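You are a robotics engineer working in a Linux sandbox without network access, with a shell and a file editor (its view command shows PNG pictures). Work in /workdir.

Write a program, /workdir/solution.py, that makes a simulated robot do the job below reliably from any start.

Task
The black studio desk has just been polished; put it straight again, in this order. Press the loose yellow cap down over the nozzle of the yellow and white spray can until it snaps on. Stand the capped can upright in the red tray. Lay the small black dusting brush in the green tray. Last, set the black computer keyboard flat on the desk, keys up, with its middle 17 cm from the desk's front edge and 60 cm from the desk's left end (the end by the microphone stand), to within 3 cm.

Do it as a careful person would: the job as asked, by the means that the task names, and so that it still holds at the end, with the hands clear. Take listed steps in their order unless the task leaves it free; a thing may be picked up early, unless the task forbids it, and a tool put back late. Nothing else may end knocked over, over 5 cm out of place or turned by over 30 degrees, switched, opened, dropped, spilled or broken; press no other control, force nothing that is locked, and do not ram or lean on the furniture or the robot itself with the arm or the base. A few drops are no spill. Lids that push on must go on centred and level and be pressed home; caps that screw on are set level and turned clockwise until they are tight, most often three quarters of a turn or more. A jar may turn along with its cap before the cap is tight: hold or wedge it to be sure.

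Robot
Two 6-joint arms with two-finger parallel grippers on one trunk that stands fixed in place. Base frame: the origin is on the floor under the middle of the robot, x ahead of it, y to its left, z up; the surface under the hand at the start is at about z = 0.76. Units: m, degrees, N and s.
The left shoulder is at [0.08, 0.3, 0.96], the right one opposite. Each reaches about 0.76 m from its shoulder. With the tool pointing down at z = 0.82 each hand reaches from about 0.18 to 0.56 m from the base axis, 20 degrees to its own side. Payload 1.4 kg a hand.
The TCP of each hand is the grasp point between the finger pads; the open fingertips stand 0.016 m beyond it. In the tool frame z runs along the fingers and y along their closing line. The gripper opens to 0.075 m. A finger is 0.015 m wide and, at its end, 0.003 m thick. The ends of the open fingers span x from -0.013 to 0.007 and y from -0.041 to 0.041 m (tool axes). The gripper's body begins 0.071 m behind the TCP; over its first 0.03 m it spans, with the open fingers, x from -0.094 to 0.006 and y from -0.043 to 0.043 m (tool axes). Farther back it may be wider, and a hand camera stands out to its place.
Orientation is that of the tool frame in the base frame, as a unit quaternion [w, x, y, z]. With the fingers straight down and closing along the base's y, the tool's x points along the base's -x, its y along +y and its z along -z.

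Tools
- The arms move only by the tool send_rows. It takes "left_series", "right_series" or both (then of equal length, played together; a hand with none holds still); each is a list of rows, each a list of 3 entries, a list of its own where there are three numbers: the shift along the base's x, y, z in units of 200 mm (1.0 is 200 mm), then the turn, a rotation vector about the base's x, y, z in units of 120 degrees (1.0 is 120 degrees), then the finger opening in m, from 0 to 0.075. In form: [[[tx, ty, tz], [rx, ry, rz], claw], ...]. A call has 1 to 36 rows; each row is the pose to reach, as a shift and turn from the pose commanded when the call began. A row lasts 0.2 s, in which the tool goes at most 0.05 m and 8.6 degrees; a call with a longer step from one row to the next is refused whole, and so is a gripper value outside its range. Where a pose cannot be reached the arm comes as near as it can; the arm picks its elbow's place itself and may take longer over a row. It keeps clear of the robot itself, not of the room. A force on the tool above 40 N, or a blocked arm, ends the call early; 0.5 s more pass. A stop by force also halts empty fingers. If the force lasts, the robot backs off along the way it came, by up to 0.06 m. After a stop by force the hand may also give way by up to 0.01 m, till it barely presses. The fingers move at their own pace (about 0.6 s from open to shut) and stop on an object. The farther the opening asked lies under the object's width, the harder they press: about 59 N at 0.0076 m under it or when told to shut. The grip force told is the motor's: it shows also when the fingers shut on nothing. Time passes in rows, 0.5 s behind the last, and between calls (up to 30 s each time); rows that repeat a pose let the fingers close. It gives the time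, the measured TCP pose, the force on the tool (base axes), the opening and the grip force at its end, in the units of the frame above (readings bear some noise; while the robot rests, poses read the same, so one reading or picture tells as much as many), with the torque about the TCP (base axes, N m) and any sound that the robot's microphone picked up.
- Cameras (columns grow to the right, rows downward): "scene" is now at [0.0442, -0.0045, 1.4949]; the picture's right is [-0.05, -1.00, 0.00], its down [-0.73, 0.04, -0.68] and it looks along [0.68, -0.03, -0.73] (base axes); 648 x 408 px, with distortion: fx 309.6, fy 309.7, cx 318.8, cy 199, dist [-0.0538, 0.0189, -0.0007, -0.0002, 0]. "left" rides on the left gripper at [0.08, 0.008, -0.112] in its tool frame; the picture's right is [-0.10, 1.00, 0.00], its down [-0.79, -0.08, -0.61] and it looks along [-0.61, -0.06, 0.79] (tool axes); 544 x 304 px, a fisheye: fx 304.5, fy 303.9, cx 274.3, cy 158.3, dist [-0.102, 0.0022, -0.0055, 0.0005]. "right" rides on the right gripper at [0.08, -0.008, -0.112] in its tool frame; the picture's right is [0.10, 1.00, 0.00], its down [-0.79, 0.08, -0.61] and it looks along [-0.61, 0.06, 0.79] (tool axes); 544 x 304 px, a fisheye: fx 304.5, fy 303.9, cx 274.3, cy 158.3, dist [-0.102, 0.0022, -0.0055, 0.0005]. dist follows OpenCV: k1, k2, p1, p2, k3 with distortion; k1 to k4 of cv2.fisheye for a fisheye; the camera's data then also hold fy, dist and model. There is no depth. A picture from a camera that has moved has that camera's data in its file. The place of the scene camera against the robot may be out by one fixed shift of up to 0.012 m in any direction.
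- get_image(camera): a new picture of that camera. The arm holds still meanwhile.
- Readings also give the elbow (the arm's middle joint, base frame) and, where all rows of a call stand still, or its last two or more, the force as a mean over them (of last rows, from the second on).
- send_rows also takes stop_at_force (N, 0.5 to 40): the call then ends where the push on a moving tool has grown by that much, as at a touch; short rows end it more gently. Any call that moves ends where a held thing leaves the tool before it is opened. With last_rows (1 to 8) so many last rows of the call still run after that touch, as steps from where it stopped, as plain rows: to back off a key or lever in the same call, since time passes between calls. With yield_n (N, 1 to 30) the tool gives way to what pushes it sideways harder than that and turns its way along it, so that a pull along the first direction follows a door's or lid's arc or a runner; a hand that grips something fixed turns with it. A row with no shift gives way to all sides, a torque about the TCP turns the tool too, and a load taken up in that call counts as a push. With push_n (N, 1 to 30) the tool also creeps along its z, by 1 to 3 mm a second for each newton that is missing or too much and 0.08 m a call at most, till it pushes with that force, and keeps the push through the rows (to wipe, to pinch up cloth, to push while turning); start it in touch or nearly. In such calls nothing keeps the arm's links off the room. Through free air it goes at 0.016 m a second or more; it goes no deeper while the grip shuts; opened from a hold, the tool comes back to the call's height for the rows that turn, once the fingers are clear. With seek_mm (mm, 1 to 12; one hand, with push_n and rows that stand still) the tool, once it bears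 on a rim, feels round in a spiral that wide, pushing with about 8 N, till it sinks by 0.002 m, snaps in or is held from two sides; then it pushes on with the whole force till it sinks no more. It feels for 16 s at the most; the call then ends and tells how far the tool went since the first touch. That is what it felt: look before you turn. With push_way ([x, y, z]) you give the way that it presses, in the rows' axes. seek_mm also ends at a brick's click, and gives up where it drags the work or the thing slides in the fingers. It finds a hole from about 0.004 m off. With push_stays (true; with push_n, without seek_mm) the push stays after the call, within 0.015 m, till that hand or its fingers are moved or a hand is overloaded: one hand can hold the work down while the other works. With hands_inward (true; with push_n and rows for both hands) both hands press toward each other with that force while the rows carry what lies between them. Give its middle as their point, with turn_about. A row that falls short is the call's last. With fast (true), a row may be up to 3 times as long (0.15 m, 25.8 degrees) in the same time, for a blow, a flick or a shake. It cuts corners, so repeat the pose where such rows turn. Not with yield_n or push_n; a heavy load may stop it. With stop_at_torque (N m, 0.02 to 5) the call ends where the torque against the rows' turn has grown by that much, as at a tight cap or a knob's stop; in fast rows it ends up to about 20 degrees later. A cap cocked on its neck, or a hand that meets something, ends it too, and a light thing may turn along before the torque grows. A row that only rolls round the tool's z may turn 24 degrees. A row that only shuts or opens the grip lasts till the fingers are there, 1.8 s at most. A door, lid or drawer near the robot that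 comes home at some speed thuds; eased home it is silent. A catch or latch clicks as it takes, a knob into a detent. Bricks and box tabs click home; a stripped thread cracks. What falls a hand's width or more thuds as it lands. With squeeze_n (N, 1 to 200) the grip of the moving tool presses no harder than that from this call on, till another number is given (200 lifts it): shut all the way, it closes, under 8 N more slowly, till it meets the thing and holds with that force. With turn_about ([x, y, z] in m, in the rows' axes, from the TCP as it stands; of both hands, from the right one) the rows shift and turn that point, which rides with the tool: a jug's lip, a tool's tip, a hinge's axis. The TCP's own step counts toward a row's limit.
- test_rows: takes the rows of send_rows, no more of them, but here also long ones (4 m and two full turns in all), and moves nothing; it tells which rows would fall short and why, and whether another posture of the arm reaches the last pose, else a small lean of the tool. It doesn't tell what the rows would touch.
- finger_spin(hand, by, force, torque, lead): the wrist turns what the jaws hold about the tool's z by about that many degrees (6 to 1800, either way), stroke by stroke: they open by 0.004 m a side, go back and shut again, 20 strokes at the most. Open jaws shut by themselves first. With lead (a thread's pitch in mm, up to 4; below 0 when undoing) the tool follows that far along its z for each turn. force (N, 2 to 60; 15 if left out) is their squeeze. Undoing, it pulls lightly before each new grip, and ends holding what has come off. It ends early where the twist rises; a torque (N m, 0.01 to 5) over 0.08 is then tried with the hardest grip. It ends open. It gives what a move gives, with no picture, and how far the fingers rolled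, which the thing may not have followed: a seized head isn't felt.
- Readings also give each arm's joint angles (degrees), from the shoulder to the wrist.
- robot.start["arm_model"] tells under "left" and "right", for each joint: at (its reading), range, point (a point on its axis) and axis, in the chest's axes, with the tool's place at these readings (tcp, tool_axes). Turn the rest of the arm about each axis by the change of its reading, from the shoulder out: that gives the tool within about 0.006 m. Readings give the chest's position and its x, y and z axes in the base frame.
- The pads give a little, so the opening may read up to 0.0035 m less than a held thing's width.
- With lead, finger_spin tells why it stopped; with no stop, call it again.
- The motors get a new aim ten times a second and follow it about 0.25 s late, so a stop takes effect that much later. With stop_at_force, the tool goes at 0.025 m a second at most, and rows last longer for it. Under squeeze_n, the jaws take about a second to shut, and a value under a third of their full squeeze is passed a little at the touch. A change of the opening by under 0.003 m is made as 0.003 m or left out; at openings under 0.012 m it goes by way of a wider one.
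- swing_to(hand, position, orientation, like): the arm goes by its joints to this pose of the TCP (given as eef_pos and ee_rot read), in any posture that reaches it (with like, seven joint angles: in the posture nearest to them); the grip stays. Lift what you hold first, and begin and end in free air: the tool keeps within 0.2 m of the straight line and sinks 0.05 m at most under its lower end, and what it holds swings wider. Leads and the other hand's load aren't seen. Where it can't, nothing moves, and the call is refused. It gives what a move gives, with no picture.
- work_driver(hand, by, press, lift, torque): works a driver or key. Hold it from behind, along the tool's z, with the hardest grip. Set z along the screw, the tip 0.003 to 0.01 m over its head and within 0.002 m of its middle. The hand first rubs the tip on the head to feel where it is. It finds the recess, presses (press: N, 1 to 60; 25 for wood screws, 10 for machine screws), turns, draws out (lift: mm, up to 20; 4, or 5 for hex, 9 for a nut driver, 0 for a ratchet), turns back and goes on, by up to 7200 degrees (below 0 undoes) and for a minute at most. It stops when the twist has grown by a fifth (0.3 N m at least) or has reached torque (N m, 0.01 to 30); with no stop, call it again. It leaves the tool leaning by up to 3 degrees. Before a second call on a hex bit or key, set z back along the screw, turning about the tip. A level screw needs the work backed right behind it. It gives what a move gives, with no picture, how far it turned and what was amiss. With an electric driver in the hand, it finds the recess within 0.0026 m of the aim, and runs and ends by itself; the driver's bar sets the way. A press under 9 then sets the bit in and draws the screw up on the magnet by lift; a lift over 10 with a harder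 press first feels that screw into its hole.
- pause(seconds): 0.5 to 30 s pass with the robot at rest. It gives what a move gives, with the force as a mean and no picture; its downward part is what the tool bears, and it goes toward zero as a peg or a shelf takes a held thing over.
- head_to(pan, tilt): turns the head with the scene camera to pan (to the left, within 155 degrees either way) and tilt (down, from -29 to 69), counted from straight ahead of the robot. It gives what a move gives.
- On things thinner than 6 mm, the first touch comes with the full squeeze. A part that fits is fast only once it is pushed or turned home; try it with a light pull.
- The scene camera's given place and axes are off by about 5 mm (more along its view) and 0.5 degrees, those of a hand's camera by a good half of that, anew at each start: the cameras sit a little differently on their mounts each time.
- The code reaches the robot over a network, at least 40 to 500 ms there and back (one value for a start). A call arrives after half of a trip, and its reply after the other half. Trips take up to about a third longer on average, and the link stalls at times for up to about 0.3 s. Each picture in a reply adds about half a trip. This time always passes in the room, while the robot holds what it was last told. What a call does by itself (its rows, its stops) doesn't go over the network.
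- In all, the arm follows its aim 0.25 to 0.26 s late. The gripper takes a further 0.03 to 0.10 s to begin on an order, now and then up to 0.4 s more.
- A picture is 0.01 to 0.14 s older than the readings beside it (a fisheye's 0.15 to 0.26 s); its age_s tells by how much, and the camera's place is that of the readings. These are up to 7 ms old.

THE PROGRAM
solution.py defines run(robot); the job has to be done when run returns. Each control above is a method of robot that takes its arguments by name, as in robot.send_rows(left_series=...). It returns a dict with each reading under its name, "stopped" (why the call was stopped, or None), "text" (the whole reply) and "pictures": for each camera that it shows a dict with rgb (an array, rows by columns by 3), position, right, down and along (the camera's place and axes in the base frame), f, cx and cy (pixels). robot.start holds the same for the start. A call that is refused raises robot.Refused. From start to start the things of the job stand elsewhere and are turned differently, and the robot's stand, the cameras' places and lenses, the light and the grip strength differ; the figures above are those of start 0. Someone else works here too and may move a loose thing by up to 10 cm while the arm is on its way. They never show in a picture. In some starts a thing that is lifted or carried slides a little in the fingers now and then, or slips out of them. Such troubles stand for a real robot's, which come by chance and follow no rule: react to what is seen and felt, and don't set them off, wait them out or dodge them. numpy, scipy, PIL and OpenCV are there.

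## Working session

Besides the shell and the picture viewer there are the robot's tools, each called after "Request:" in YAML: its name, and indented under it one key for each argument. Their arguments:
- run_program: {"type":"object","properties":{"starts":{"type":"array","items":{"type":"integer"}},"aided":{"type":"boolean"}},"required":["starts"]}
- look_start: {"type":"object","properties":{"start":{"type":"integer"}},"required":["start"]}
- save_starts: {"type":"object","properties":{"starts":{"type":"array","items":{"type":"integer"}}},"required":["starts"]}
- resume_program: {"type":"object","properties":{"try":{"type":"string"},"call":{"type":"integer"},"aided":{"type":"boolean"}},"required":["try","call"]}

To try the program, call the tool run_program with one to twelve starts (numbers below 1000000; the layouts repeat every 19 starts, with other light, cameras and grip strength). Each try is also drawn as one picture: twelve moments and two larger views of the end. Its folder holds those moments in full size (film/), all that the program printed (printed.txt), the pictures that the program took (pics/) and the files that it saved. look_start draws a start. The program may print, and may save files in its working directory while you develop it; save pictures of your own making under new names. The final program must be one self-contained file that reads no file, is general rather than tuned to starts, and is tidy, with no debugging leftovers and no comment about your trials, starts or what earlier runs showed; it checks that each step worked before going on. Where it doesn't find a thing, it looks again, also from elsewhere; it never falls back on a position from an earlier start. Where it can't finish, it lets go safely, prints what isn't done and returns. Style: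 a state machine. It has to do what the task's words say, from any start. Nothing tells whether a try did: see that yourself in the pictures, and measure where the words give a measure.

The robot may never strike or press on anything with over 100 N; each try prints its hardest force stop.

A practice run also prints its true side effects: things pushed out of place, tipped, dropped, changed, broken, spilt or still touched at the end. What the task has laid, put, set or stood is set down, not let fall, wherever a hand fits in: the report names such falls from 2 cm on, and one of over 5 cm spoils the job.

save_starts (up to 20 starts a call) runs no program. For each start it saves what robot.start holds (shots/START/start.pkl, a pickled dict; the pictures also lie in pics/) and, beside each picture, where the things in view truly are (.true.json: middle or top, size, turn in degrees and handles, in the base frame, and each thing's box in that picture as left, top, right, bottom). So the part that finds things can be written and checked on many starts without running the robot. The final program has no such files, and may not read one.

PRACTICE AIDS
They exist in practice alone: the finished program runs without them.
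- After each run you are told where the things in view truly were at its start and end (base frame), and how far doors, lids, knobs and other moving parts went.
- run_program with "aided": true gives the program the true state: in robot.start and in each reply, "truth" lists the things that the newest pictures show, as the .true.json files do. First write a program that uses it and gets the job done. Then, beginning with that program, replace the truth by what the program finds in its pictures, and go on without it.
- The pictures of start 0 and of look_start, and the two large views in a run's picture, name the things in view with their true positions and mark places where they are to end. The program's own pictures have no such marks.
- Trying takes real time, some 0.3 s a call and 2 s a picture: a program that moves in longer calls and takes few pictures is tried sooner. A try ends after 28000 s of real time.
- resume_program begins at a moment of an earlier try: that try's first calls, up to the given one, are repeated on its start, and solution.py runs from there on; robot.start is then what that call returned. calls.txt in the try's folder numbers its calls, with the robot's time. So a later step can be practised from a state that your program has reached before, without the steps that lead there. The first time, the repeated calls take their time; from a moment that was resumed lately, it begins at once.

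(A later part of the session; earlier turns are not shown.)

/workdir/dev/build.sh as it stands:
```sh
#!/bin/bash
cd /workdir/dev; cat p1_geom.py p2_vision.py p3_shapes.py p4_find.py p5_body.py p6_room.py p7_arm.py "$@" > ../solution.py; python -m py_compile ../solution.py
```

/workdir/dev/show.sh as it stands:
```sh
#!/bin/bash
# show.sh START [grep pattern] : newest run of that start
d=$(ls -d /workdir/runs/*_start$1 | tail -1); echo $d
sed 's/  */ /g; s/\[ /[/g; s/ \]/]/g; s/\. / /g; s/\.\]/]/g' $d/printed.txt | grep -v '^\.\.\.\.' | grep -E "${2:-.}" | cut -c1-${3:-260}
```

```bash
cd /workdir/dev; ./show.sh 0 . 230 | head -42; ./show.sh 0 '^==|^[a-z]' | tr '\n' ';' | cut -c1-1500
```

```text
/workdir/runs/010_start0
 1 r [359 -299 957] miss [0.8 -0.4 2.8 0 -0.5 -0.2] w75.1
 2 l [359 300 957] miss [1 0.6 2.7 0 -0.3 0] w75.1
== survey 3
 3 r [319 -452 972] miss [0.8 2.1 -1.7 0.3 0.2 0.3] w75.1
 4 l [58 561 972] miss [2 -0.8 -1.6 0.3 -0.3 0.2] w75.1
 11 r [305 -167 1020] miss [2.2 -0.9 0.1 -0.4 -0.1 -0.3] w75.1
 L 13 err [0.8 -3 -0.8 -2.3 0 2.2] can [548 -25 760] 1.0/1.0 cap [401 -3 760] 1.0/1.0 red t [548 -132 760] 0.5/0.8 green [482 -253 760] 1.0/1.0 brush [411 -147 760] 1.0/0.5 
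 S {'desk': (301, 895, 0), 'keyboard': (417, 454, -1), 'can': (548, -25, 176), 'cap': (401, -3, 174), 'red tray': (548, -132, -90), 'green tray': (482, -253, 0), 'brush': (411, -147, 31)} off [0.0529 -0.1598] spare -0.0885 -0.1080
== take_cap 14
 15 r [374 -28 846] miss [-1.4 -0.1 -3 -0 0.2 0.2] w75.1
 L 17 err [1.7 -4.7 -1.2 -1.7 0.3 1.3] can? [551 -23 760] 0.9/1.0 cap [403 -3 760] 0.0/1.0 red t? [541 -130 760] 0.0/0.7 green? [482 -253 760] 0.0/0.0 brush [418 -147 760] 0.0/0.9 
 18 r [389 -15 814] miss [0.9 1.3 0.1 0.5 -0.2 -0.2] w75.1
 L 20 err [3 -4.2 -3 -0.2 -2 0.9] can? [550 -26 760] 1.0/0.5 cap [404 -3 760] 0.0/0.9 red t? [575 -121 760] 0.0/0.6 green? [482 -253 760] 0.0/0.0 brush? [422 -146 760] 0.0/0.7 
 21 r [405 -1 789] miss [-0.5 -1.7 0.9 -0.4 0.3 0.3] w75.1
 L 23 err [1.3 -4.7 -4.4 0.3 -4 0.2] can? [550 -25 760] 1.0/0.5 cap [405 -2 760] 0.0/0.9 red t? [677 -122 760] 0.0/0.7 green? [482 -253 760] 0.0/0.0 brush? [422 -143 760] 0.0/0.8 
 25 r [404 -4 830] miss [1.3 1.5 6.7 0.3 -0.5 -0.1] w52.7
 L 27 err [3.5 -2.4 -6.8 1.3 -6 -0] can? [550 -26 760] 0.5/0.6 cap [403 -2 796] 0.0/1.0 tilt 5.4 red t? [631 -122 760] 0.0/0.7 green? [482 -253 760] 0.0/0.0 brush? [424 -142 760] 0.0/0.8 inhand [18.4 1 29.9]
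== bring_cap 28
bring_cap: no clear way to the can
== let_go 28
 28 r [406 -5 805] miss [-1.1 -0.6 -5.5 -0.1 0.5 -0] w52.7
 29 r [407 -4 794] miss [-2.3 -1.5 -8.3 -0.3 0.4 -0.1] w52.7
 30 r [407 -4 795] miss [0.1 0.3 -0.4 0.1 -0.1 0] w52.7
 32 r [384 -26 847] miss [-2 -2.6 -3.5 -0.3 0.4 0.1] w74.5
== survey 33
 33 r [319 -450 972] miss [0.9 -0.1 -2.1 -0.3 -0.3 -0.1] w74.5
 S {'desk': (301, 895, 0), 'keyboard': (417, 453, -1), 'can': (548, -27, 176), 'cap': (400, -8, 174), 'red tray': (534, -135, -89), 'green tray': (482, -256, -1), 'brush': (412, -149, 31)} off [0.0529 -0.158] spare -0.0895 -0.1081
== take_cap 38
 39 r [363 -35 835] miss [1.6 -2.3 0.2 0.1 -0.2 -0.2] w74.5
 L 41 err [6.4 -4.5 -4 -1.7 -2.6 2.1] can [548 -28 760] 1.0/0.5 cap [399 -7 760] 0.0/1.0 red t? [535 -134 760] 0.9/0.5 green? [482 -256 760] 0.0/0.0 brush [409 -143 760] 0.0/0.8 
 42 r [381 -25 812] miss [1.6 3.9 -0.6 -0.6 -0 0.3] w74.5
 43 r [384 -19 812] miss [-1 -2.4 -1.3 -0.3 0.5 -0.1] w74.5
 44 r [383 -22 811] miss [-0.6 0.6 -0 0.1 -0 0.1] w74.5
 L 46 err [2.4 -4.9 -3.3 -2.2 -0.3 1.6] can [548 -26 760] 1.0/0.9 cap [399 -8 760] 0.0/1.0 red t? [534 -134 760] 1.0/1.0 green? [482 -257 760] 1.0/0.0 brush? [407 -145 760] 0.0/0.9 
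 47 r [384 -21 809] miss [-0.5 0 1.6 0.4 -0.1 -0.2] w74.5
 48 r [400 -8 792] miss [-1.4 0.6 -2.7 -0.3 0.3 0.1] w74.5
 49 r [399 -8 790] miss [0.3 -0.2 -0.1 -0.1 -0.1 -0.3] w74.5
 L 51 err [2.7 -6.9 -3.4 -2.2 0.5 1.6] can [547 -26 760] 1.0/0.9 cap [400 -8 760] 0.0/0.9 red t? [535 -134 760] 1.0/1.0 green? [482 -257 760] 0.0/0.0 brush? [403 -139 760] 0.0/0.8 
 53 r [400 -13 829] miss [0.4 3.8 5.8 0.8 -0.1 0.3] w52.7
 L 55 err [3.9 -6.3 -6.1 -2.6 0.9 1.5] can [548 -27 760] 1.0/0.9 cap [402 -8 797] 0.0/1.0 tilt 0.6 red t? [535 -135 760] 1.0/1.0 green? [482 -257 760] 0.0/0.0 brush? [402 -136 760] 0.0/0.6 inhand [16.5 1.8 29.7]
== bring_cap 56
/workdir/runs/010_start0;== survey 3;== take_cap 14;== bring_cap 28;bring_cap: no clear way to the can;== let_go 28;== survey 33;== take_cap 38;== bring_cap 56;bring_cap: the cap is not where it should be;== let_go 73;== survey 78;== take_cap 83;== bring_cap 103;bring_cap: the cap is not where it should be;== let_go 118;== survey 123;== take_cap 128;== bring_cap 145;bring_cap: the cap is not where it should be;== let_go 161;== survey 166;== take_cap 171;== bring_cap 190;bring_cap: the cap is not where it should be;== let_go 202;== survey 207;== take_cap 212;== bring_cap 226;bring_cap: the cap is not where it should be;== let_go 248;== survey 253;== take_cap 258;take_cap: the cap is not where it should be;== let_go 262;== survey 262;== take_cap 267;== bring_cap 285;bring_cap: the cap is not where it should be;== let_go 297;== survey 302;== give_up 307;== let_go 307;
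```

```bash
cd /workdir/dev && wc -l p*.py x_*.py lib.py build.sh show.sh && cat p1_geom.py p2_vision.py
```

```text
  165 p1_geom.py
  297 p2_vision.py
  203 p3_shapes.py
   60 p4_find.py
   35 p5_body.py
  110 p6_room.py
  235 p7_arm.py
  542 p8_job.py
   53 x_arm.py
   29 x_dbg.py
   24 x_log.py
   56 lib.py
    2 build.sh
    4 show.sh
 1815 total
import collections
import functools
import itertools

import cv2
import numpy as np
from scipy.spatial.transform import Rotation

DESK_Z = 0.76
UP = np.array([0.0, 0.0, 1.0])


# ---------------------------------------------------------------- geometry

def unit(v):
    v = np.asarray(v, float)
    return v / (np.linalg.norm(v, axis=-1, keepdims=True) + 1e-12)


def turn(vector):
    """Rotation matrix of a rotation vector in radians."""
    return cv2.Rodrigues(np.asarray(vector, float))[0]


def turn_vector(matrix):
    return Rotation.from_matrix(matrix).as_rotvec()


def about_z(degrees):
    return turn(UP * np.radians(degrees))


def turn_onto(a, b):
    """Shortest rotation that takes direction a to direction b."""
    a, b = unit(a), unit(b)
    axis = np.cross(a, b)
    return turn(unit(axis) * np.arctan2(np.linalg.norm(axis), a @ b))


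def wrap(degrees, period=360.0):
    return (degrees + period / 2) % period - period / 2


def heading(v):
    return float(np.degrees(np.arctan2(v[1], v[0])))


def level(degrees):
    """Horizontal unit vector with this heading."""
    return about_z(degrees)[:, 0]


def tool_axes(yaw, pitch=0.0):
    """Fingers down, then swung up by pitch toward the heading yaw."""
    return about_z(yaw) @ turn([0.0, -np.radians(pitch), 0.0]) @ np.diag([-1.0, 1.0, -1.0])


class Pose:
    """A rigid placement: position p and axes R."""

    def __init__(self, p=(0, 0, 0), R=None):
        self.p = np.array(p, float)
        self.R = np.eye(3) if R is None else np.array(R, float)

    def __matmul__(self, other):
        return Pose(self.p + self.R @ other.p, self.R @ other.R)

    def inv(self):
        return Pose(-self.R.T @ self.p, self.R.T)

    def apply(self, points):
        return np.asarray(points, float) @ self.R.T + self.p

    def local(self, points):
        return (np.asarray(points, float) - self.p) @ self.R

    def shifted(self, by):
        return Pose(self.p + by, self.R)

    def nudged(self, delta):
        """Shifted by delta[:3] and turned by delta[3:] about its own origin, in base axes."""
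        return Pose(self.p + delta[:3], turn(delta[3:]) @ self.R)

    def minus(self, other):
        return np.r_[self.p - other.p, turn_vector(self.R @ other.R.T)]

    @property
    def yaw(self):
        return heading(self.R[:, 0])

    @property
    def tilt(self):
        return float(np.degrees(np.arccos(np.clip(self.R[2, 2], -1, 1))))


def on_desk(x, y, yaw=0.0):
    return Pose([x, y, DESK_Z], about_z(yaw))


def block(x, y, z):
    """Corners of the box with these coordinate ranges."""
    return np.array([[a, b, c] for a in x for b in y for c in z], float)


def skin(corners, spacing=0.012):
    """Points all over the faces of a solid with a box's eight corners."""
    corners = corners.reshape(2, 2, 2, 3)
    counts = [int(np.linalg.norm(np.diff(corners, axis=k), axis=-1).max() / spacing) + 2 for k in range(3)]
    a, b, c = [np.linspace([1, 0], [0, 1], n) for n in counts]
    outer = np.ones(counts, bool)
    outer[1:-1, 1:-1, 1:-1] = False
    return np.einsum("ia,jb,kc,abcd->ijkd", a, b, c, corners)[outer]


def lathe(profile, count=48):
    """Surface points of a solid of revolution, from (radius, height) pairs."""
    angle = np.linspace(0, 2 * np.pi, count, endpoint=False)
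    return np.concatenate([np.c_[r * np.cos(angle), r * np.sin(angle), np.full(count, z)]
                           for r, z in profile])


class Kinematics:
    """One arm's joints, from the model that the robot tells at its start."""

    def __init__(self, model, chest):
        keep = np.linalg.norm(model["axis"], axis=1) > 0.5
        self.keep = keep
        self.rest = np.array(model["at"])[keep]
        self.range = np.array(model["range"])[keep]
        self.points = np.array(model["point"])[keep] + chest
        self.axes = unit(np.array(model["axis"])[keep])
        self.tool = Pose(np.array(model["tcp"]) + chest,
                         Rotation.from_matrix(np.array(model["tool_axes"]).T).as_matrix())

    def forward(self, q):
        """The tool's pose, the joints' places and the Jacobian."""
        link, points, axes = Pose(), [], []
        for point, axis, angle in zip(self.points, self.axes, np.radians(q - self.rest)):
            points.append(link.apply(point))
            axes.append(link.R @ axis)
            R = turn(axis * angle)
            link = link @ Pose(point - R @ point, R)
        tool, points, axes = link @ self.tool, np.array(points), np.array(axes)
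        return tool, points, np.vstack([np.cross(axes, tool.p - points).T, axes.T])

    def inverse(self, goal, q=None):
        """Joint angles that reach the pose, or None."""
        q = self.rest.copy() if q is None else np.array(q, float)
        weight = np.array([1, 1, 1, 0.2, 0.2, 0.2])
        for _ in range(40):
            tool, _, jacobian = self.forward(q)
            error = goal.minus(tool) * weight
            if np.linalg.norm(error) < 5e-4:
                return q
            jacobian = jacobian * weight[:, None]
            step = np.degrees(np.linalg.solve(jacobian.T @ jacobian + 1e-4 * np.eye(6), jacobian.T @ error))
            q = np.clip(q + step * min(1.0, 25 / (np.abs(step).max() + 1e-9)), *self.range.T)
        return None

    def slack(self, goal):
        """Degrees that the tightest joint has left at the pose; negative if out of reach."""
        q = self.inverse(goal)
        if q is None:
            return -1.0
        return float(min((q - self.range[:, 0]).min(), (self.range[:, 1] - q).min(), (q[2] - 12) / 2))


# ---------------------------------------------------------------- pictures

class Movable:
    """Something whose pose a fit may change: near `prior`, within `spread` (m and radians)."""

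    def __init__(self, pose, spread):
        self.pose = self.prior = pose
        self.spread = np.array(spread, float)


def spread(xy, z, tilt, yaw):
    return np.r_[xy, xy, z, np.radians([tilt, tilt, yaw])]


FIXED = np.zeros(6)


def lens_pose(picture):
    axes = np.array([picture["right"], picture["down"], picture["along"]], float).T
    return Pose(picture["position"], Rotation.from_matrix(axes).as_matrix())


class View(Movable):
    """A picture. Its pose is that of the camera's carrier, on which the lens sits at `mount`;
    `told` is where the robot reads that carrier, and `free` is where the picture is of use."""

    def __init__(self, picture, mount=Pose()):
        self.mount = mount
        self.told = lens_pose(picture) @ mount.inv()
        super().__init__(self.told, FIXED)
        self.K = np.array([[picture["f"], 0, picture["cx"]],
                           [0, picture.get("fy", picture["f"]), picture["cy"]], [0, 0, 1.0]])
        self.dist = np.array(picture["dist"], float)
        self.fisheye = picture["model"] == "fisheye"
        self.rgb = np.asarray(picture["rgb"])[..., :3].astype(np.float32)
        self.free = np.zeros(self.rgb.shape[:2], np.float32)
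        self.free[2:-2, 2:-2] = 1
        if self.fisheye:
            v, u = np.indices(self.free.shape)
            self.free[np.hypot(u - picture["cx"], v - picture["cy"]) > 0.88 * picture["f"]] = 0
        self.layers = {}

    @property
    def lens(self):
        return self.pose @ self.mount

    def project(self, points):
        c, d = self.lens.local(points), self.dist
        if self.fisheye:
            r = np.hypot(c[..., 0], c[..., 1]) + 1e-12
            t = np.minimum(np.arctan2(r, c[..., 2]), 1.35)
            t2 = t * t
            k = t * (1 + t2 * (d[0] + t2 * (d[1] + t2 * (d[2] + t2 * d[3])))) / r
            x, y = c[..., 0] * k, c[..., 1] * k
        else:
            depth = np.maximum(c[..., 2], np.hypot(c[..., 0], c[..., 1]) / 1.9 + 1e-9)
            a, b = c[..., 0] / depth, c[..., 1] / depth
            r2 = a * a + b * b
            k = 1 + r2 * (d[0] + r2 * (d[1] + r2 * d[4]))
            x = a * k + 2 * d[2] * a * b + d[3] * (r2 + 2 * a * a)
            y = b * k + d[2] * (r2 + 2 * b * b) + 2 * d[3] * a * b
        return np.stack([self.K[0, 0] * x + self.K[0, 2], self.K[1, 1] * y + self.K[1, 2]], -1)

    def rays(self, pixels):
        pixels = np.asarray(pixels, float).reshape(-1, 1, 2)
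        undistort = cv2.fisheye.undistortPoints if self.fisheye else cv2.undistortPoints
        flat = undistort(pixels, self.K, self.dist).reshape(-1, 2)
        return unit(np.c_[flat, np.ones(len(flat))]) @ self.lens.R.T

    def at_height(self, pixels, z):
        rays, eye = self.rays(pixels), self.lens.p
        return eye + rays * ((z - eye[2]) / np.minimum(rays[:, 2], -1e-3))[:, None]

    def layer(self, name):
        """A one-channel picture in which things of one colour are bright."""
        if name not in self.layers:
            self.layers[name] = np.ascontiguousarray(LAYERS[name](*np.moveaxis(self.rgb, -1, 0)), np.float32)
        return self.layers[name]

    def paint_hull(self, mask, points, value, margin):
        """Fills the outline of a convex solid, widened by margin pixels."""
        ring = hull_points(points, self.lens.p)
        if ring is None:
            return
        ring = np.concatenate(np.linspace(ring, np.roll(ring, -1, 0), 6, axis=1))
        outline = [np.round(self.project(ring)).astype(np.int32)]
        cv2.fillPoly(mask, outline, value)
        if margin:
            cv2.polylines(mask, outline, True, value, 2 * margin)


def ratio(a, b):
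    return 255 * a / (b + 25)


def shade(r, g, b):
    """Brightness on a scale on which equal contrasts are equal steps."""
    return 60 * np.log(0.3 * r + 0.59 * g + 0.11 * b + 8)


def colourful(r, g, b):
    most = np.maximum(np.maximum(r, g), b)
    return ratio(most - np.minimum(np.minimum(r, g), b), most)


def busy(r, g, b):
    picture = shade(r, g, b)
    return cv2.GaussianBlur(np.abs(picture - cv2.GaussianBlur(picture, (0, 0), 1.5)), (0, 0), 2)


def rough(r, g, b):
    picture = cv2.GaussianBlur(shade(r, g, b), (0, 0), 0.8)
    return np.hypot(*np.gradient(picture))


LAYERS = {
    "shade": shade,
    "colourful": colourful,
    "busy": busy,
    "rough": rough,
    "plain": lambda r, g, b: shade(r, g, b) - 1.5 * np.maximum(colourful(r, g, b) - 60, 0),
    "pale": lambda r, g, b: np.minimum(r, g),
    "yellow": lambda r, g, b: np.maximum(np.minimum(r, 1.25 * g) * 0.3 + np.minimum(g, r) * 0.7 - b, 0),
    "yellowish": lambda r, g, b: ratio(np.maximum(np.minimum(r, g) - b, 0), np.maximum(r, g)),
    "red": lambda r, g, b: ratio(np.maximum(r - np.maximum(g, b), 0), r + 25),
    "green": lambda r, g, b: ratio(np.maximum(g - 0.75 * r - 0.25 * b, 0), g + 25),
}


def sample(image, pixels):
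    """Bilinear values of an image at an array of pixel positions; 0 outside it."""
    flat = np.ascontiguousarray(pixels, np.float32).reshape(-1, 2)
    count = len(flat)
    flat = np.concatenate([flat, np.zeros((-count % 1024, 2), np.float32)]).reshape(-1, 1024, 2)
    values = cv2.remap(image, flat, None, cv2.INTER_LINEAR) if count else np.zeros((0, 1024) + image.shape[2:])
    return values.reshape((-1,) + image.shape[2:])[:count].reshape(pixels.shape[:-1] + image.shape[2:])


def hull_points(points, eye):
    """The points of a convex solid that form its outline as seen from eye, in order."""
    ahead = unit(points.mean(0) - eye)
    c = (points - eye) @ turn_onto(UP, ahead)
    if c[:, 2].min() < 1e-3:
        return None
    return points[cv2.convexHull((1000 * c[:, :2] / c[:, 2:]).astype(np.float32), returnPoints=False)[:, 0]]


# ---------------------------------------------------------------- edges and fitting

class Edge:
    """Points along an edge of a thing. In the named layer it is brighter on the side away from
    `outward` (sign 1), or on either side (sign 0)."""

    def __init__(self, points, tangents, outward, layer, contrast, sign=1, weight=1.0):
        self.points = points
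        self.tangents = np.broadcast_to(tangents, points.shape)
        self.outward = np.broadcast_to(outward, points.shape)
        self.layer, self.contrast, self.sign, self.weight = layer, contrast, sign, weight

    def only(self, keep):
        return Edge(self.points[keep], self.tangents[keep], self.outward[keep],
                    self.layer, self.contrast, self.sign, self.weight)

    def in_picture(self, view, pose):
        """The points in the base frame, their pixels and the outward normals there."""
        world = pose.apply(self.points)
        pixels = view.project(world)
        along = unit(view.project(world + 1e-4 * self.tangents @ pose.R.T) - pixels)
        normal = along[:, ::-1] * [1, -1]
        out = view.project(world + 1e-4 * self.outward @ pose.R.T) - pixels
        return world, pixels, normal * np.where((normal * out).sum(1) < 0, -1, 1)[:, None]


def line_edge(a, b, outward, *style, step=0.004, **more):
    a, b = np.array(a, float), np.array(b, float)
    count = max(2, int(np.linalg.norm(b - a) / step))
    return Edge(a + ((np.arange(count) + 0.5) / count)[:, None] * (b - a), unit(b - a), outward, *style, **more)


def arc_edge(radius, z, eye, outward, *style, half=62, **more):
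    """The part of a ring round the z axis that faces the eye."""
    angle = np.radians(heading(eye) + np.linspace(-half, half, 17))
    c, s = np.cos(angle), np.sin(angle)
    return Edge(np.c_[radius * c, radius * s, np.full_like(c, z)], np.c_[-s, c, 0 * c], outward, *style, **more)


def outline_edge(solid, eye, *style, count=80, **more):
    ring = hull_points(solid, eye)
    if ring is None:
        return Edge(np.zeros((0, 3)), UP, UP, *style, **more)
    ring = np.vstack([ring, ring[:1]])
    length = np.r_[0, np.cumsum(np.linalg.norm(np.diff(unit(ring - eye), axis=0), axis=1))]
    at = (np.arange(count) + 0.5) / count * length[-1]
    i = np.searchsorted(length, at) - 1
    part = (at - length[i]) / (length[i + 1] - length[i])
    points = ring[i] + part[:, None] * (ring[i + 1] - ring[i])
    return Edge(points, unit(ring[i + 1] - ring[i]), unit(points - solid.mean(0)), *style, **more)


class Thing(Movable):
    """A shape at a pose. After a fit, `seen` holds for each view the shares of its edges that
    were in sight and that lay on edges of the picture."""

    def __init__(self, shape, pose, spread=FIXED):
        super().__init__(pose, spread)
        self.shape = shape
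        self.seen = {}

    def support(self, view):
        return self.seen.get(view, (0.0, 0.0))[1]

    def in_sight(self, view):
        return self.seen.get(view, (0.0, 0.0))[0]


def sight_mask(view, thing, things):
    """Where in the picture neither the robot nor a nearer thing hides this thing."""
    mask, eye = view.free.copy(), view.lens.p
    for other in things:
        if other is not thing:
            above = other.pose.p[2] > thing.pose.p[2] + 0.01 or other.shape.height > 3 * thing.shape.height
            margin = other.shape.reach + thing.shape.reach if above else 0.0
            for part in other.shape.parts:
                part = other.pose.apply(part)
                if np.hypot(*(part.mean(0) - eye)[:2]) < np.hypot(*(thing.pose.p - eye)[:2]) + min(margin, 0.1):
                    view.paint_hull(mask, part, 0, 2)
    return mask


def match_edge(view, pose, edge, mask, reach):
    """Seeks each point's edge within reach pixels along its normal."""
    world, pixels, normal = edge.in_picture(view, pose)
    steps = np.arange(-reach - 1.5, reach + 1.75, 0.5)
    line = pixels[:, None] + steps[None, :, None] * normal[:, None]
    values, clear = sample(view.layer(edge.layer), line), sample(mask, line) > 0.99
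    fall = values[:, :-4] - values[:, 4:]
    fall = fall if edge.sign else np.abs(fall)
    clear = clear[:, :-4] & clear[:, 4:]
    peak = (fall[:, 1:-1] >= fall[:, :-2]) & (fall[:, 1:-1] > fall[:, 2:]) & clear[:, 1:-1]
    places = steps[3:-3]
    merit = peak * np.sqrt(np.maximum(fall[:, 1:-1], 0)) * np.exp(-0.5 * (places / (1.2 * reach)) ** 2)
    best, rows = merit.argmax(1), np.arange(len(world))
    before, top, after = fall[rows, best], fall[rows, best + 1], fall[rows, best + 2]
    offset = places[best] + 0.25 * (before - after) / np.minimum(before - 2 * top + after, -1e-6)
    visible = clear[:, clear.shape[1] // 2]
    found = visible & (merit[rows, best] > 0) & (top > edge.contrast)
    strength = np.clip(top / (2.5 * edge.contrast), 0, 1) * found
    return world, pixels, normal, np.where(found, offset, 0.0), strength, visible


def edge_equations(view, thing, things, reach):
    """How a thing's edges miss the picture's, and how that changes as the thing or the view moves.
    Edges are sought within reach m."""
    mask, found, total, in_sight, on_edge = sight_mask(view, thing, things), [], 1e-9, 0, 0
    scale = view.K[0, 0] / np.linalg.norm(thing.pose.apply(thing.shape.high * UP) - view.lens.p)
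    reach = int(np.clip(round(min(reach, thing.shape.edge_reach) * scale), 2, 45))
    for edge in thing.shape.edges(thing.pose.local(view.lens.p)):
        if len(edge.points):
            world, pixels, normal, offset, strength, visible = match_edge(view, thing.pose, edge, mask, reach)
            total, in_sight = total + len(world), in_sight + visible.sum()
            on_edge += ((strength > 0) & (np.abs(offset) < max(1.25, 0.001 * scale))).sum()
            slope = ((view.project(world[:, None] + 1e-4 * np.eye(3)) - pixels[:, None]) * normal[:, None]).sum(2) / 1e-4
            found.append(np.c_[slope, np.cross(world - thing.pose.p, slope), -slope, np.cross(slope, world - view.pose.p),
                               offset, strength * edge.weight, np.full(len(world), reach)])
    thing.seen[view] = (in_sight / total, on_edge / max(in_sight, 1))
    return np.concatenate(found or [np.zeros((0, 15))])


def fit(views, things, reaches=(0.016, 0.011, 0.007, 0.004, 0.002, 0.001, 0.001)):
    """Moves the free poses of views and things until the things' edges lie on the pictures'."""
    movers = list(views) + list(things)
    slot = {m: slice(6 * i, 6 * i + 6) for i, m in enumerate(movers)}
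    spreads = np.concatenate([m.spread for m in movers])
    free = spreads > 0
    for reach in reaches:
        table = [np.zeros((0, len(spreads) + 3))]
        for view in views:
            for thing in things:
                if thing.shape.for_hand_camera or not view.fisheye:
                    equations = edge_equations(view, thing, things, reach)
                    rows = np.zeros((len(equations), len(spreads) + 3))
                    rows[:, slot[thing]], rows[:, slot[view]], rows[:, -3:] = np.split(equations, [6, 12], axis=1)
                    table.append(rows)
        table = np.concatenate(table)
        rows, (offsets, weights, pixels) = table[:, :-3][:, free], table[:, -3:].T
        away = np.concatenate([m.pose.minus(m.prior) for m in movers])[free]
        stiffness, step = 1 / spreads[free] ** 2, np.zeros(free.sum())
        for width in (1.0, 0.5, 0.3, 0.25, 0.25):
            w = weights / (0.7 + 0.25 * pixels) ** 2 / (1 + ((offsets - rows @ step) / (width * pixels)) ** 2) ** 1.5
            step = np.linalg.solve(rows.T @ (rows * w[:, None]) + np.diag(stiffness),
                                   rows.T @ (w * offsets) - stiffness * away)
        delta = np.zeros(len(spreads))
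        delta[free] = step
        for m in movers:
            m.pose = m.pose.nudged(delta[slot[m]])
```

```bash
cd /workdir/dev && cat p3_shapes.py p4_find.py p5_body.py
```

```text
# ---------------------------------------------------------------- the things' shapes

def lattice(x, y, z):
    return block(np.atleast_1d(x), np.atleast_1d(y), np.atleast_1d(z))


class Mark:
    """Places on a thing where a layer reads `full` when the thing is there and `none` when it
    is not; with `across`, the layer's fall over that vector at each place."""

    def __init__(self, layer, none, full, points, across=None):
        self.layer, self.none, self.full = layer, none, full
        self.points = points if across is None else points - np.array(across) / 2
        self.against = None if across is None else points + np.array(across) / 2


class Shape:
    """A convex solid whose origin is the middle of its underside. It is searched for by its
    marks, in steps of `step` m and `yaw_step` degrees, and found where the likeness reaches
    `sure`; a round shape is turned to face the eye along its x. Its edges then fix its pose."""
    is_round, for_hand_camera = False, True
    step, yaw_step, sure, edge_reach = 0.003, 10.0, 0.8, 0.06
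    marks = ()

    def __init__(self, solid):
        self.solid = solid
        self.parts = [solid]
        self.skin = solid[::3] if self.is_round else skin(solid, max(0.012, np.ptp(solid) / 10))
        self.low, self.high = solid.min(0), solid.max(0)
        self.reach = np.hypot(*solid[:, :2].T).max()

    def marks_from(self, eye):
        return self.marks

    def distance(self, points):
        """How far points, in the shape's own frame, lie outside it."""
        beyond = np.maximum(self.low - points, points - self.high)
        if self.is_round:
            beyond = np.c_[np.hypot(*points[:, :2].T) - self.reach, beyond[:, 2]]
        return np.linalg.norm(np.maximum(beyond, 0), axis=1) + np.minimum(beyond.max(1), 0)


def sides(x, y, z):
    """Points on the four sides of a rectangle, as (points, outward direction) pairs."""
    along = lambda half: np.linspace(-0.8, 0.8, int(np.clip(half / 0.005, 3, 10))) * half
    return ([(lattice(s * x, along(y), z), np.array([s, 0.0, 0.0])) for s in (-1, 1)]
            + [(lattice(along(x), s * y, z), np.array([0.0, s, 0.0])) for s in (-1, 1)])


def rectangle_edges(x, y, z, corner, *style, **more):
    edges = []
    for s in (-1, 1):
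        edges.append(line_edge((s * x, corner - y, z), (s * x, y - corner, z), (s, 0, 0), *style, **more))
        edges.append(line_edge((corner - x, s * y, z), (x - corner, s * y, z), (0, s, 0), *style, **more))
    return edges


def yellow_outline(solid, eye):
    """The cap's outline, less its top where that is seen so flatly that it shines white."""
    outline, top = outline_edge(solid, eye, "yellow", 12), solid[:, 2].max()
    grazing = eye[2] - top < 0.55 * np.hypot(*eye[:2])
    return outline.only(outline.points[:, 2] < top - 0.006) if grazing else outline


class Cap(Shape):
    is_round = True
    radius, top_radius, height, corner = 0.0279, 0.0275, 0.0517, 0.0036

    def __init__(self):
        arc = np.radians([0, 30, 60, 90])
        rounding = np.c_[self.top_radius - self.corner * (1 - np.cos(arc)),
                         self.height - self.corner * (1 - np.sin(arc))]
        super().__init__(lathe([(self.radius, 0.0), *rounding]))
        r, h = self.radius, self.height
        rim = np.array([[0, r, h / 2], [0, -r, h / 2], [0, r, h / 4], [0, -r, h / 4], [r, 0, 0], [-r, 0, h]])
        self.marks = [Mark("yellowish", 45, 85, lathe([(0.017, h / 2)], 8)),
                      Mark("yellowish", 10, 50, rim, 0.5 * rim * [1, 1, 0])]

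    def edges(self, eye):
        return [yellow_outline(self.solid, eye)]


class Can(Shape):
    is_round = True
    radius, foot, band, shoulder, seat, height = 0.0278, 0.0024, 0.1543, 0.1609, 0.1645, 0.195

    def __init__(self):
        self.body = lathe([(self.radius, self.foot), (self.radius, self.shoulder)])
        super().__init__(np.vstack([self.body, lathe([(0.023, 0.172), (0.016, 0.184), (0.008, self.height)])]))
        flanks = lattice(0, (-self.radius, self.radius), (0.08, 0.11, 0.14))
        front = np.array([self.radius * level(a) for a in (-35, 0, 35)])
        self.marks = [Mark("pale", 0, 30, flanks, 0.6 * flanks * [0, 1, 0]),
                      Mark("pale", 85, 125, np.vstack([front + 0.11 * UP, front + 0.14 * UP])),
                      Mark("yellowish", 5, 35, front + 0.1485 * UP, -0.018 * UP)]

    def edges(self, eye):
        outline = outline_edge(self.body, eye, "pale", 10, count=120)
        return [outline.only(outline.points[:, 2] < self.shoulder - 0.002),
                arc_edge(self.radius, self.band, eye, -UP, "yellowish", 15, weight=2.0)]


class CappedCan(Shape):
    is_round = True
    radius, height = Can.radius, Can.seat + Cap.height

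    def __init__(self):
        can, cap = Can(), Cap()
        self.body = can.body
        self.top = np.vstack([lathe([(can.radius, can.band)]), cap.solid + can.seat * UP])
        super().__init__(np.vstack([self.body, self.top]))
        self.marks = can.marks + [Mark("yellowish", 45, 85, lathe([(0.017, can.seat + 0.024)], 8))]

    def edges(self, eye):
        body = outline_edge(self.body, eye, "pale", 10, count=120)
        return [body.only(body.points[:, 2] < Can.band), yellow_outline(self.top, eye)]


class Tray(Shape):
    """Its x runs along its length; length and width are the inner ones."""
    step = 0.004
    wall, height, floor = 0.0045, 0.0256, 0.003

    def __init__(self, length, width, colour):
        self.length, self.width, self.colour = length, width, colour
        x, y = length / 2 + self.wall, width / 2 + self.wall
        super().__init__(block((-x, x), (-y, y), (0, self.height)))
        self.parts = ([block((s * x, s * length / 2), (-y, y), (0, self.height)) for s in (-1, 1)]
                      + [block((-x, x), (s * y, s * width / 2), (0, self.height)) for s in (-1, 1)])
        inside = lattice(np.linspace(-0.8, 0.8, 4) * x, np.linspace(-0.75, 0.75, 3) * y, 0.012)
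        rim = sides(x + 0.002, y + 0.002, 0.012)
        self.marks = [Mark(colour, 25, 55, inside),
                      Mark(colour, 10, 45, np.vstack([p for p, _ in rim]),
                           np.vstack([0.028 * out + 0 * p for p, out in rim]))]

    def edges(self, eye):
        return [outline_edge(self.solid, eye, self.colour, 10)]

    def spare(self, points):
        """How far points, in the tray's own frame, keep inside its walls."""
        return float((np.array([self.length, self.width]) / 2 - np.abs(points[:, :2])).min())


class Brush(Shape):
    """Its x runs along its length; its even back is lighter than its flanks and its shadow."""
    step, yaw_step, edge_reach = 0.002, 4.0, 0.004
    length, width, height = 0.1, 0.028, 0.034
    back = (0.049, 0.013, height)

    def __init__(self):
        x, y = self.length / 2, self.width / 2
        super().__init__(block((-x, x), (-y, y), (0, self.height)))
        spine = lattice(np.linspace(-0.038, 0.038, 7), 0, self.height)
        self.marks = [Mark("colourful", 85, 60, spine[::3]), Mark("shade", 310, 290, spine[::3]),
                      Mark("rough", 3.0, 1.5, spine)]

    def marks_from(self, eye):
        marks = list(self.marks)
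        for points, out in sides(*self.back):
            contrast = (4, 26) if eye @ out > 0.25 * eye[2] else (0, 8)
            marks += [Mark("plain", *contrast, part, 0.006 * out) for part in np.array_split(points, 2 if out[1] else 1)]
        return marks

    def edges(self, eye):
        return rectangle_edges(*self.back, 0.004, "plain", 3, step=0.003)


class Keyboard(Shape):
    """Its y runs along its length; `plate` is the height of its body, `height` that of its keys."""
    for_hand_camera = False
    step, yaw_step, edge_reach = 0.004, 2.0, 0.011
    depth, length, plate, height = 0.142, 0.442, 0.016, 0.029

    def __init__(self):
        x, y = self.depth / 2, self.length / 2
        super().__init__(block((-x, x), (-y, y), (0, self.height)))
        keys = lattice((-0.04, 0, 0.04), np.linspace(-0.195, 0.195, 9), self.plate)
        self.marks = [Mark("busy", 2, 4.5, keys)]
        self.marks += [Mark("busy", 4.5, 2.5, lattice((-0.03, 0, 0.03), end * (y + 0.025), self.plate)) for end in (-1, 1)]
        self.marks += [Mark("shade", -4, 10, points, 0.012 * out) for points, out in sides(x, y, self.plate)]

    def edges(self, eye):
        return rectangle_edges(self.depth / 2, self.length / 2, self.plate, 0.01, "shade", 4, step=0.008)


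class Desk(Shape):
    """Its origin is the top's front left corner: the top lies toward +x and -y."""
    for_hand_camera = False
    yaw_step, sure = 0.5, 0.7
    height = 0.0

    def __init__(self):
        super().__init__(block((0, 0.4), (-1.3, 0), (-0.02, 0)))
        self.parts = []
        end = lattice(np.linspace(0.02, 0.2, 10), 0, 0)
        self.marks = [Mark("shade", 0, 15, lattice(0, np.linspace(-1.2, -0.1, 30), 0), (-0.008, 0, 0)),
                      Mark("shade", 0, -25, end, (0, 0.016, 0)),
                      Mark("shade", 305, 280, lattice((0.05, 0.1, 0.15, 0.2), (-0.02, -0.04, -0.07, -0.1), 0))]

    def edges(self, eye):
        return [line_edge((0, -1.3, 0), (0, -0.05, 0), (-1, 0, 0), "shade", 6, step=0.015),
                line_edge((0.01, 0, 0), (0.22, 0, 0), (0, -1, 0), "shade", 12, step=0.008)]


# ---------------------------------------------------------------- searching a picture

class Match:
    """How like a shape the picture is at a pose (0 to 1), and what share of it is in sight."""

    def __init__(self, pose, likeness, in_sight):
        self.pose, self.likeness, self.in_sight = pose, float(likeness), float(in_sight)
        self.merit = self.likeness * min(1.0, 0.6 + self.in_sight)


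def search(view, shape, mask, middle, reach, yaws):
    """The best match among upright poses within reach (along x and y) of the middle."""
    reach = np.broadcast_to(reach, 2)
    tiles = np.ceil(reach / max(0.09, np.ptp(shape.solid[:, 1]))).astype(int)
    x, y = [(np.arange(n) * 2 + 1 - n) * r / n for n, r in zip(tiles, reach)]
    return max((search_tile(view, shape, mask, middle + offset, reach / tiles, yaws) for offset in lattice(x, y, 0)),
               key=lambda match: match.merit)


def search_tile(view, shape, mask, middle, reach, yaws):
    step, eye = shape.step, view.lens.p - middle
    nx, ny = np.ceil(reach / step).astype(int)
    rim = int((shape.reach + 0.03) / step)
    ground = np.stack(np.meshgrid(np.arange(-nx - rim, nx + rim + 1), np.arange(-ny - rim, ny + rim + 1), [0],
                                  indexing="ij"), -1)[:, :, 0] * step + middle
    plans = {}

    def read(layer, point):
        """The layer, and whether it is in sight, where this point lies at each of the poses."""
        key = (layer, round(point[2], 4))
        if key not in plans:
            pixels = view.project(ground + point[2] * UP)
            plans[key] = sample(view.layer(layer), pixels), (sample(mask, pixels) > 0.99).astype(np.float32)
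        i, j = np.round(point[:2] / step).astype(int) + rim
        return [plan[i:i + 2 * nx + 1, j:j + 2 * ny + 1] for plan in plans[key]]

    best = (-1.0, None)
    for yaw in [heading(eye)] if shape.is_round else yaws:
        axes, likeness, in_sight = about_z(yaw), 1.0, 0.0
        marks = shape.marks_from(eye @ axes)
        for mark in marks:
            total = seen = 0.0
            for k, point in enumerate(mark.points @ axes.T):
                value, clear = read(mark.layer, point)
                if mark.against is not None:
                    other, also = read(mark.layer, axes @ mark.against[k])
                    value, clear = value - other, clear * also
                total = total + clear * np.clip((value - mark.none) / (mark.full - mark.none), 0, 1)
                seen = seen + clear
            doubt = 0.25 * (len(mark.points) - seen)
            likeness = likeness * (0.03 + 0.97 * (total + 0.7 * doubt) / (seen + doubt))
            in_sight = in_sight + seen / len(mark.points) / len(marks)
        likeness = likeness ** (1 / len(marks))
        merit = cv2.GaussianBlur(likeness * np.minimum(1, 0.6 + in_sight), (0, 0), 0.6)
        i, j = np.unravel_index(merit.argmax(), merit.shape)
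        if merit[i, j] > best[0]:
            best = (merit[i, j], Match(Pose(ground[i + rim, j + rim], axes), likeness[i, j], in_sight[i, j]))
    return best[1]


# ---------------------------------------------------------------- the robot's own shape

FINGER = [(0.016, -0.013, 0.003), (-0.012, -0.026, 0.008), (-0.031, -0.046, 0.014),
          (-0.050, -0.094, 0.023), (-0.071, -0.094, 0.025)]  # sections: z, least x, thickness
PALM = block((-0.094, 0.009), (-0.045, 0.045), (-0.101, -0.061))
WRIST = block((-0.075, -0.013), (-0.031, 0.031), (-0.21, -0.101))
WRIST_MOTOR = block((-0.135, -0.075), (-0.031, 0.031), (-0.21, -0.145))
WRIST_HINGE = block((-0.08, -0.008), (-0.045, 0.045), (-0.28, -0.21))
BRACKET = block((-0.013, 0.07), (-0.014, 0.014), (-0.136, -0.118))
HAND_CAMERA = block((0.066, 0.102), (-0.024, 0.024), (-0.138, -0.1))


def finger_solids(opening):
    sections = [block((x, 0.007), (opening / 2, opening / 2 + thick), (z,)) for z, x, thick in FINGER]
    return [np.vstack(pair) * [1, side, 1] for side in (-1, 1) for pair in zip(sections, sections[1:])]


def hand_solids(opening):
    return finger_solids(opening) + [PALM, WRIST, WRIST_MOTOR, WRIST_HINGE, BRACKET, HAND_CAMERA]


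@functools.lru_cache(maxsize=None)
def hand_skin(opening):
    return np.vstack([skin(solid) for solid in hand_solids(opening)])


def link_solids(joints):
    """Hulls round an arm's links, from the places of its joints."""
    ball = lathe([(0.035, -0.055), (0.065, 0.0), (0.035, 0.055)], 8)
    lifted = [0.6 * joints[2] + 0.4 * joints[3] + 0.045 * UP + ball]
    return ([np.vstack([a + ball, b + ball]) for a, b in zip(joints[:2], joints[1:3])]
            + [np.vstack([joints[2] + ball, joints[3] + 0.75 * ball] + lifted),
               np.vstack([joints[3] + 0.7 * ball, joints[4] + 0.7 * ball])])
```

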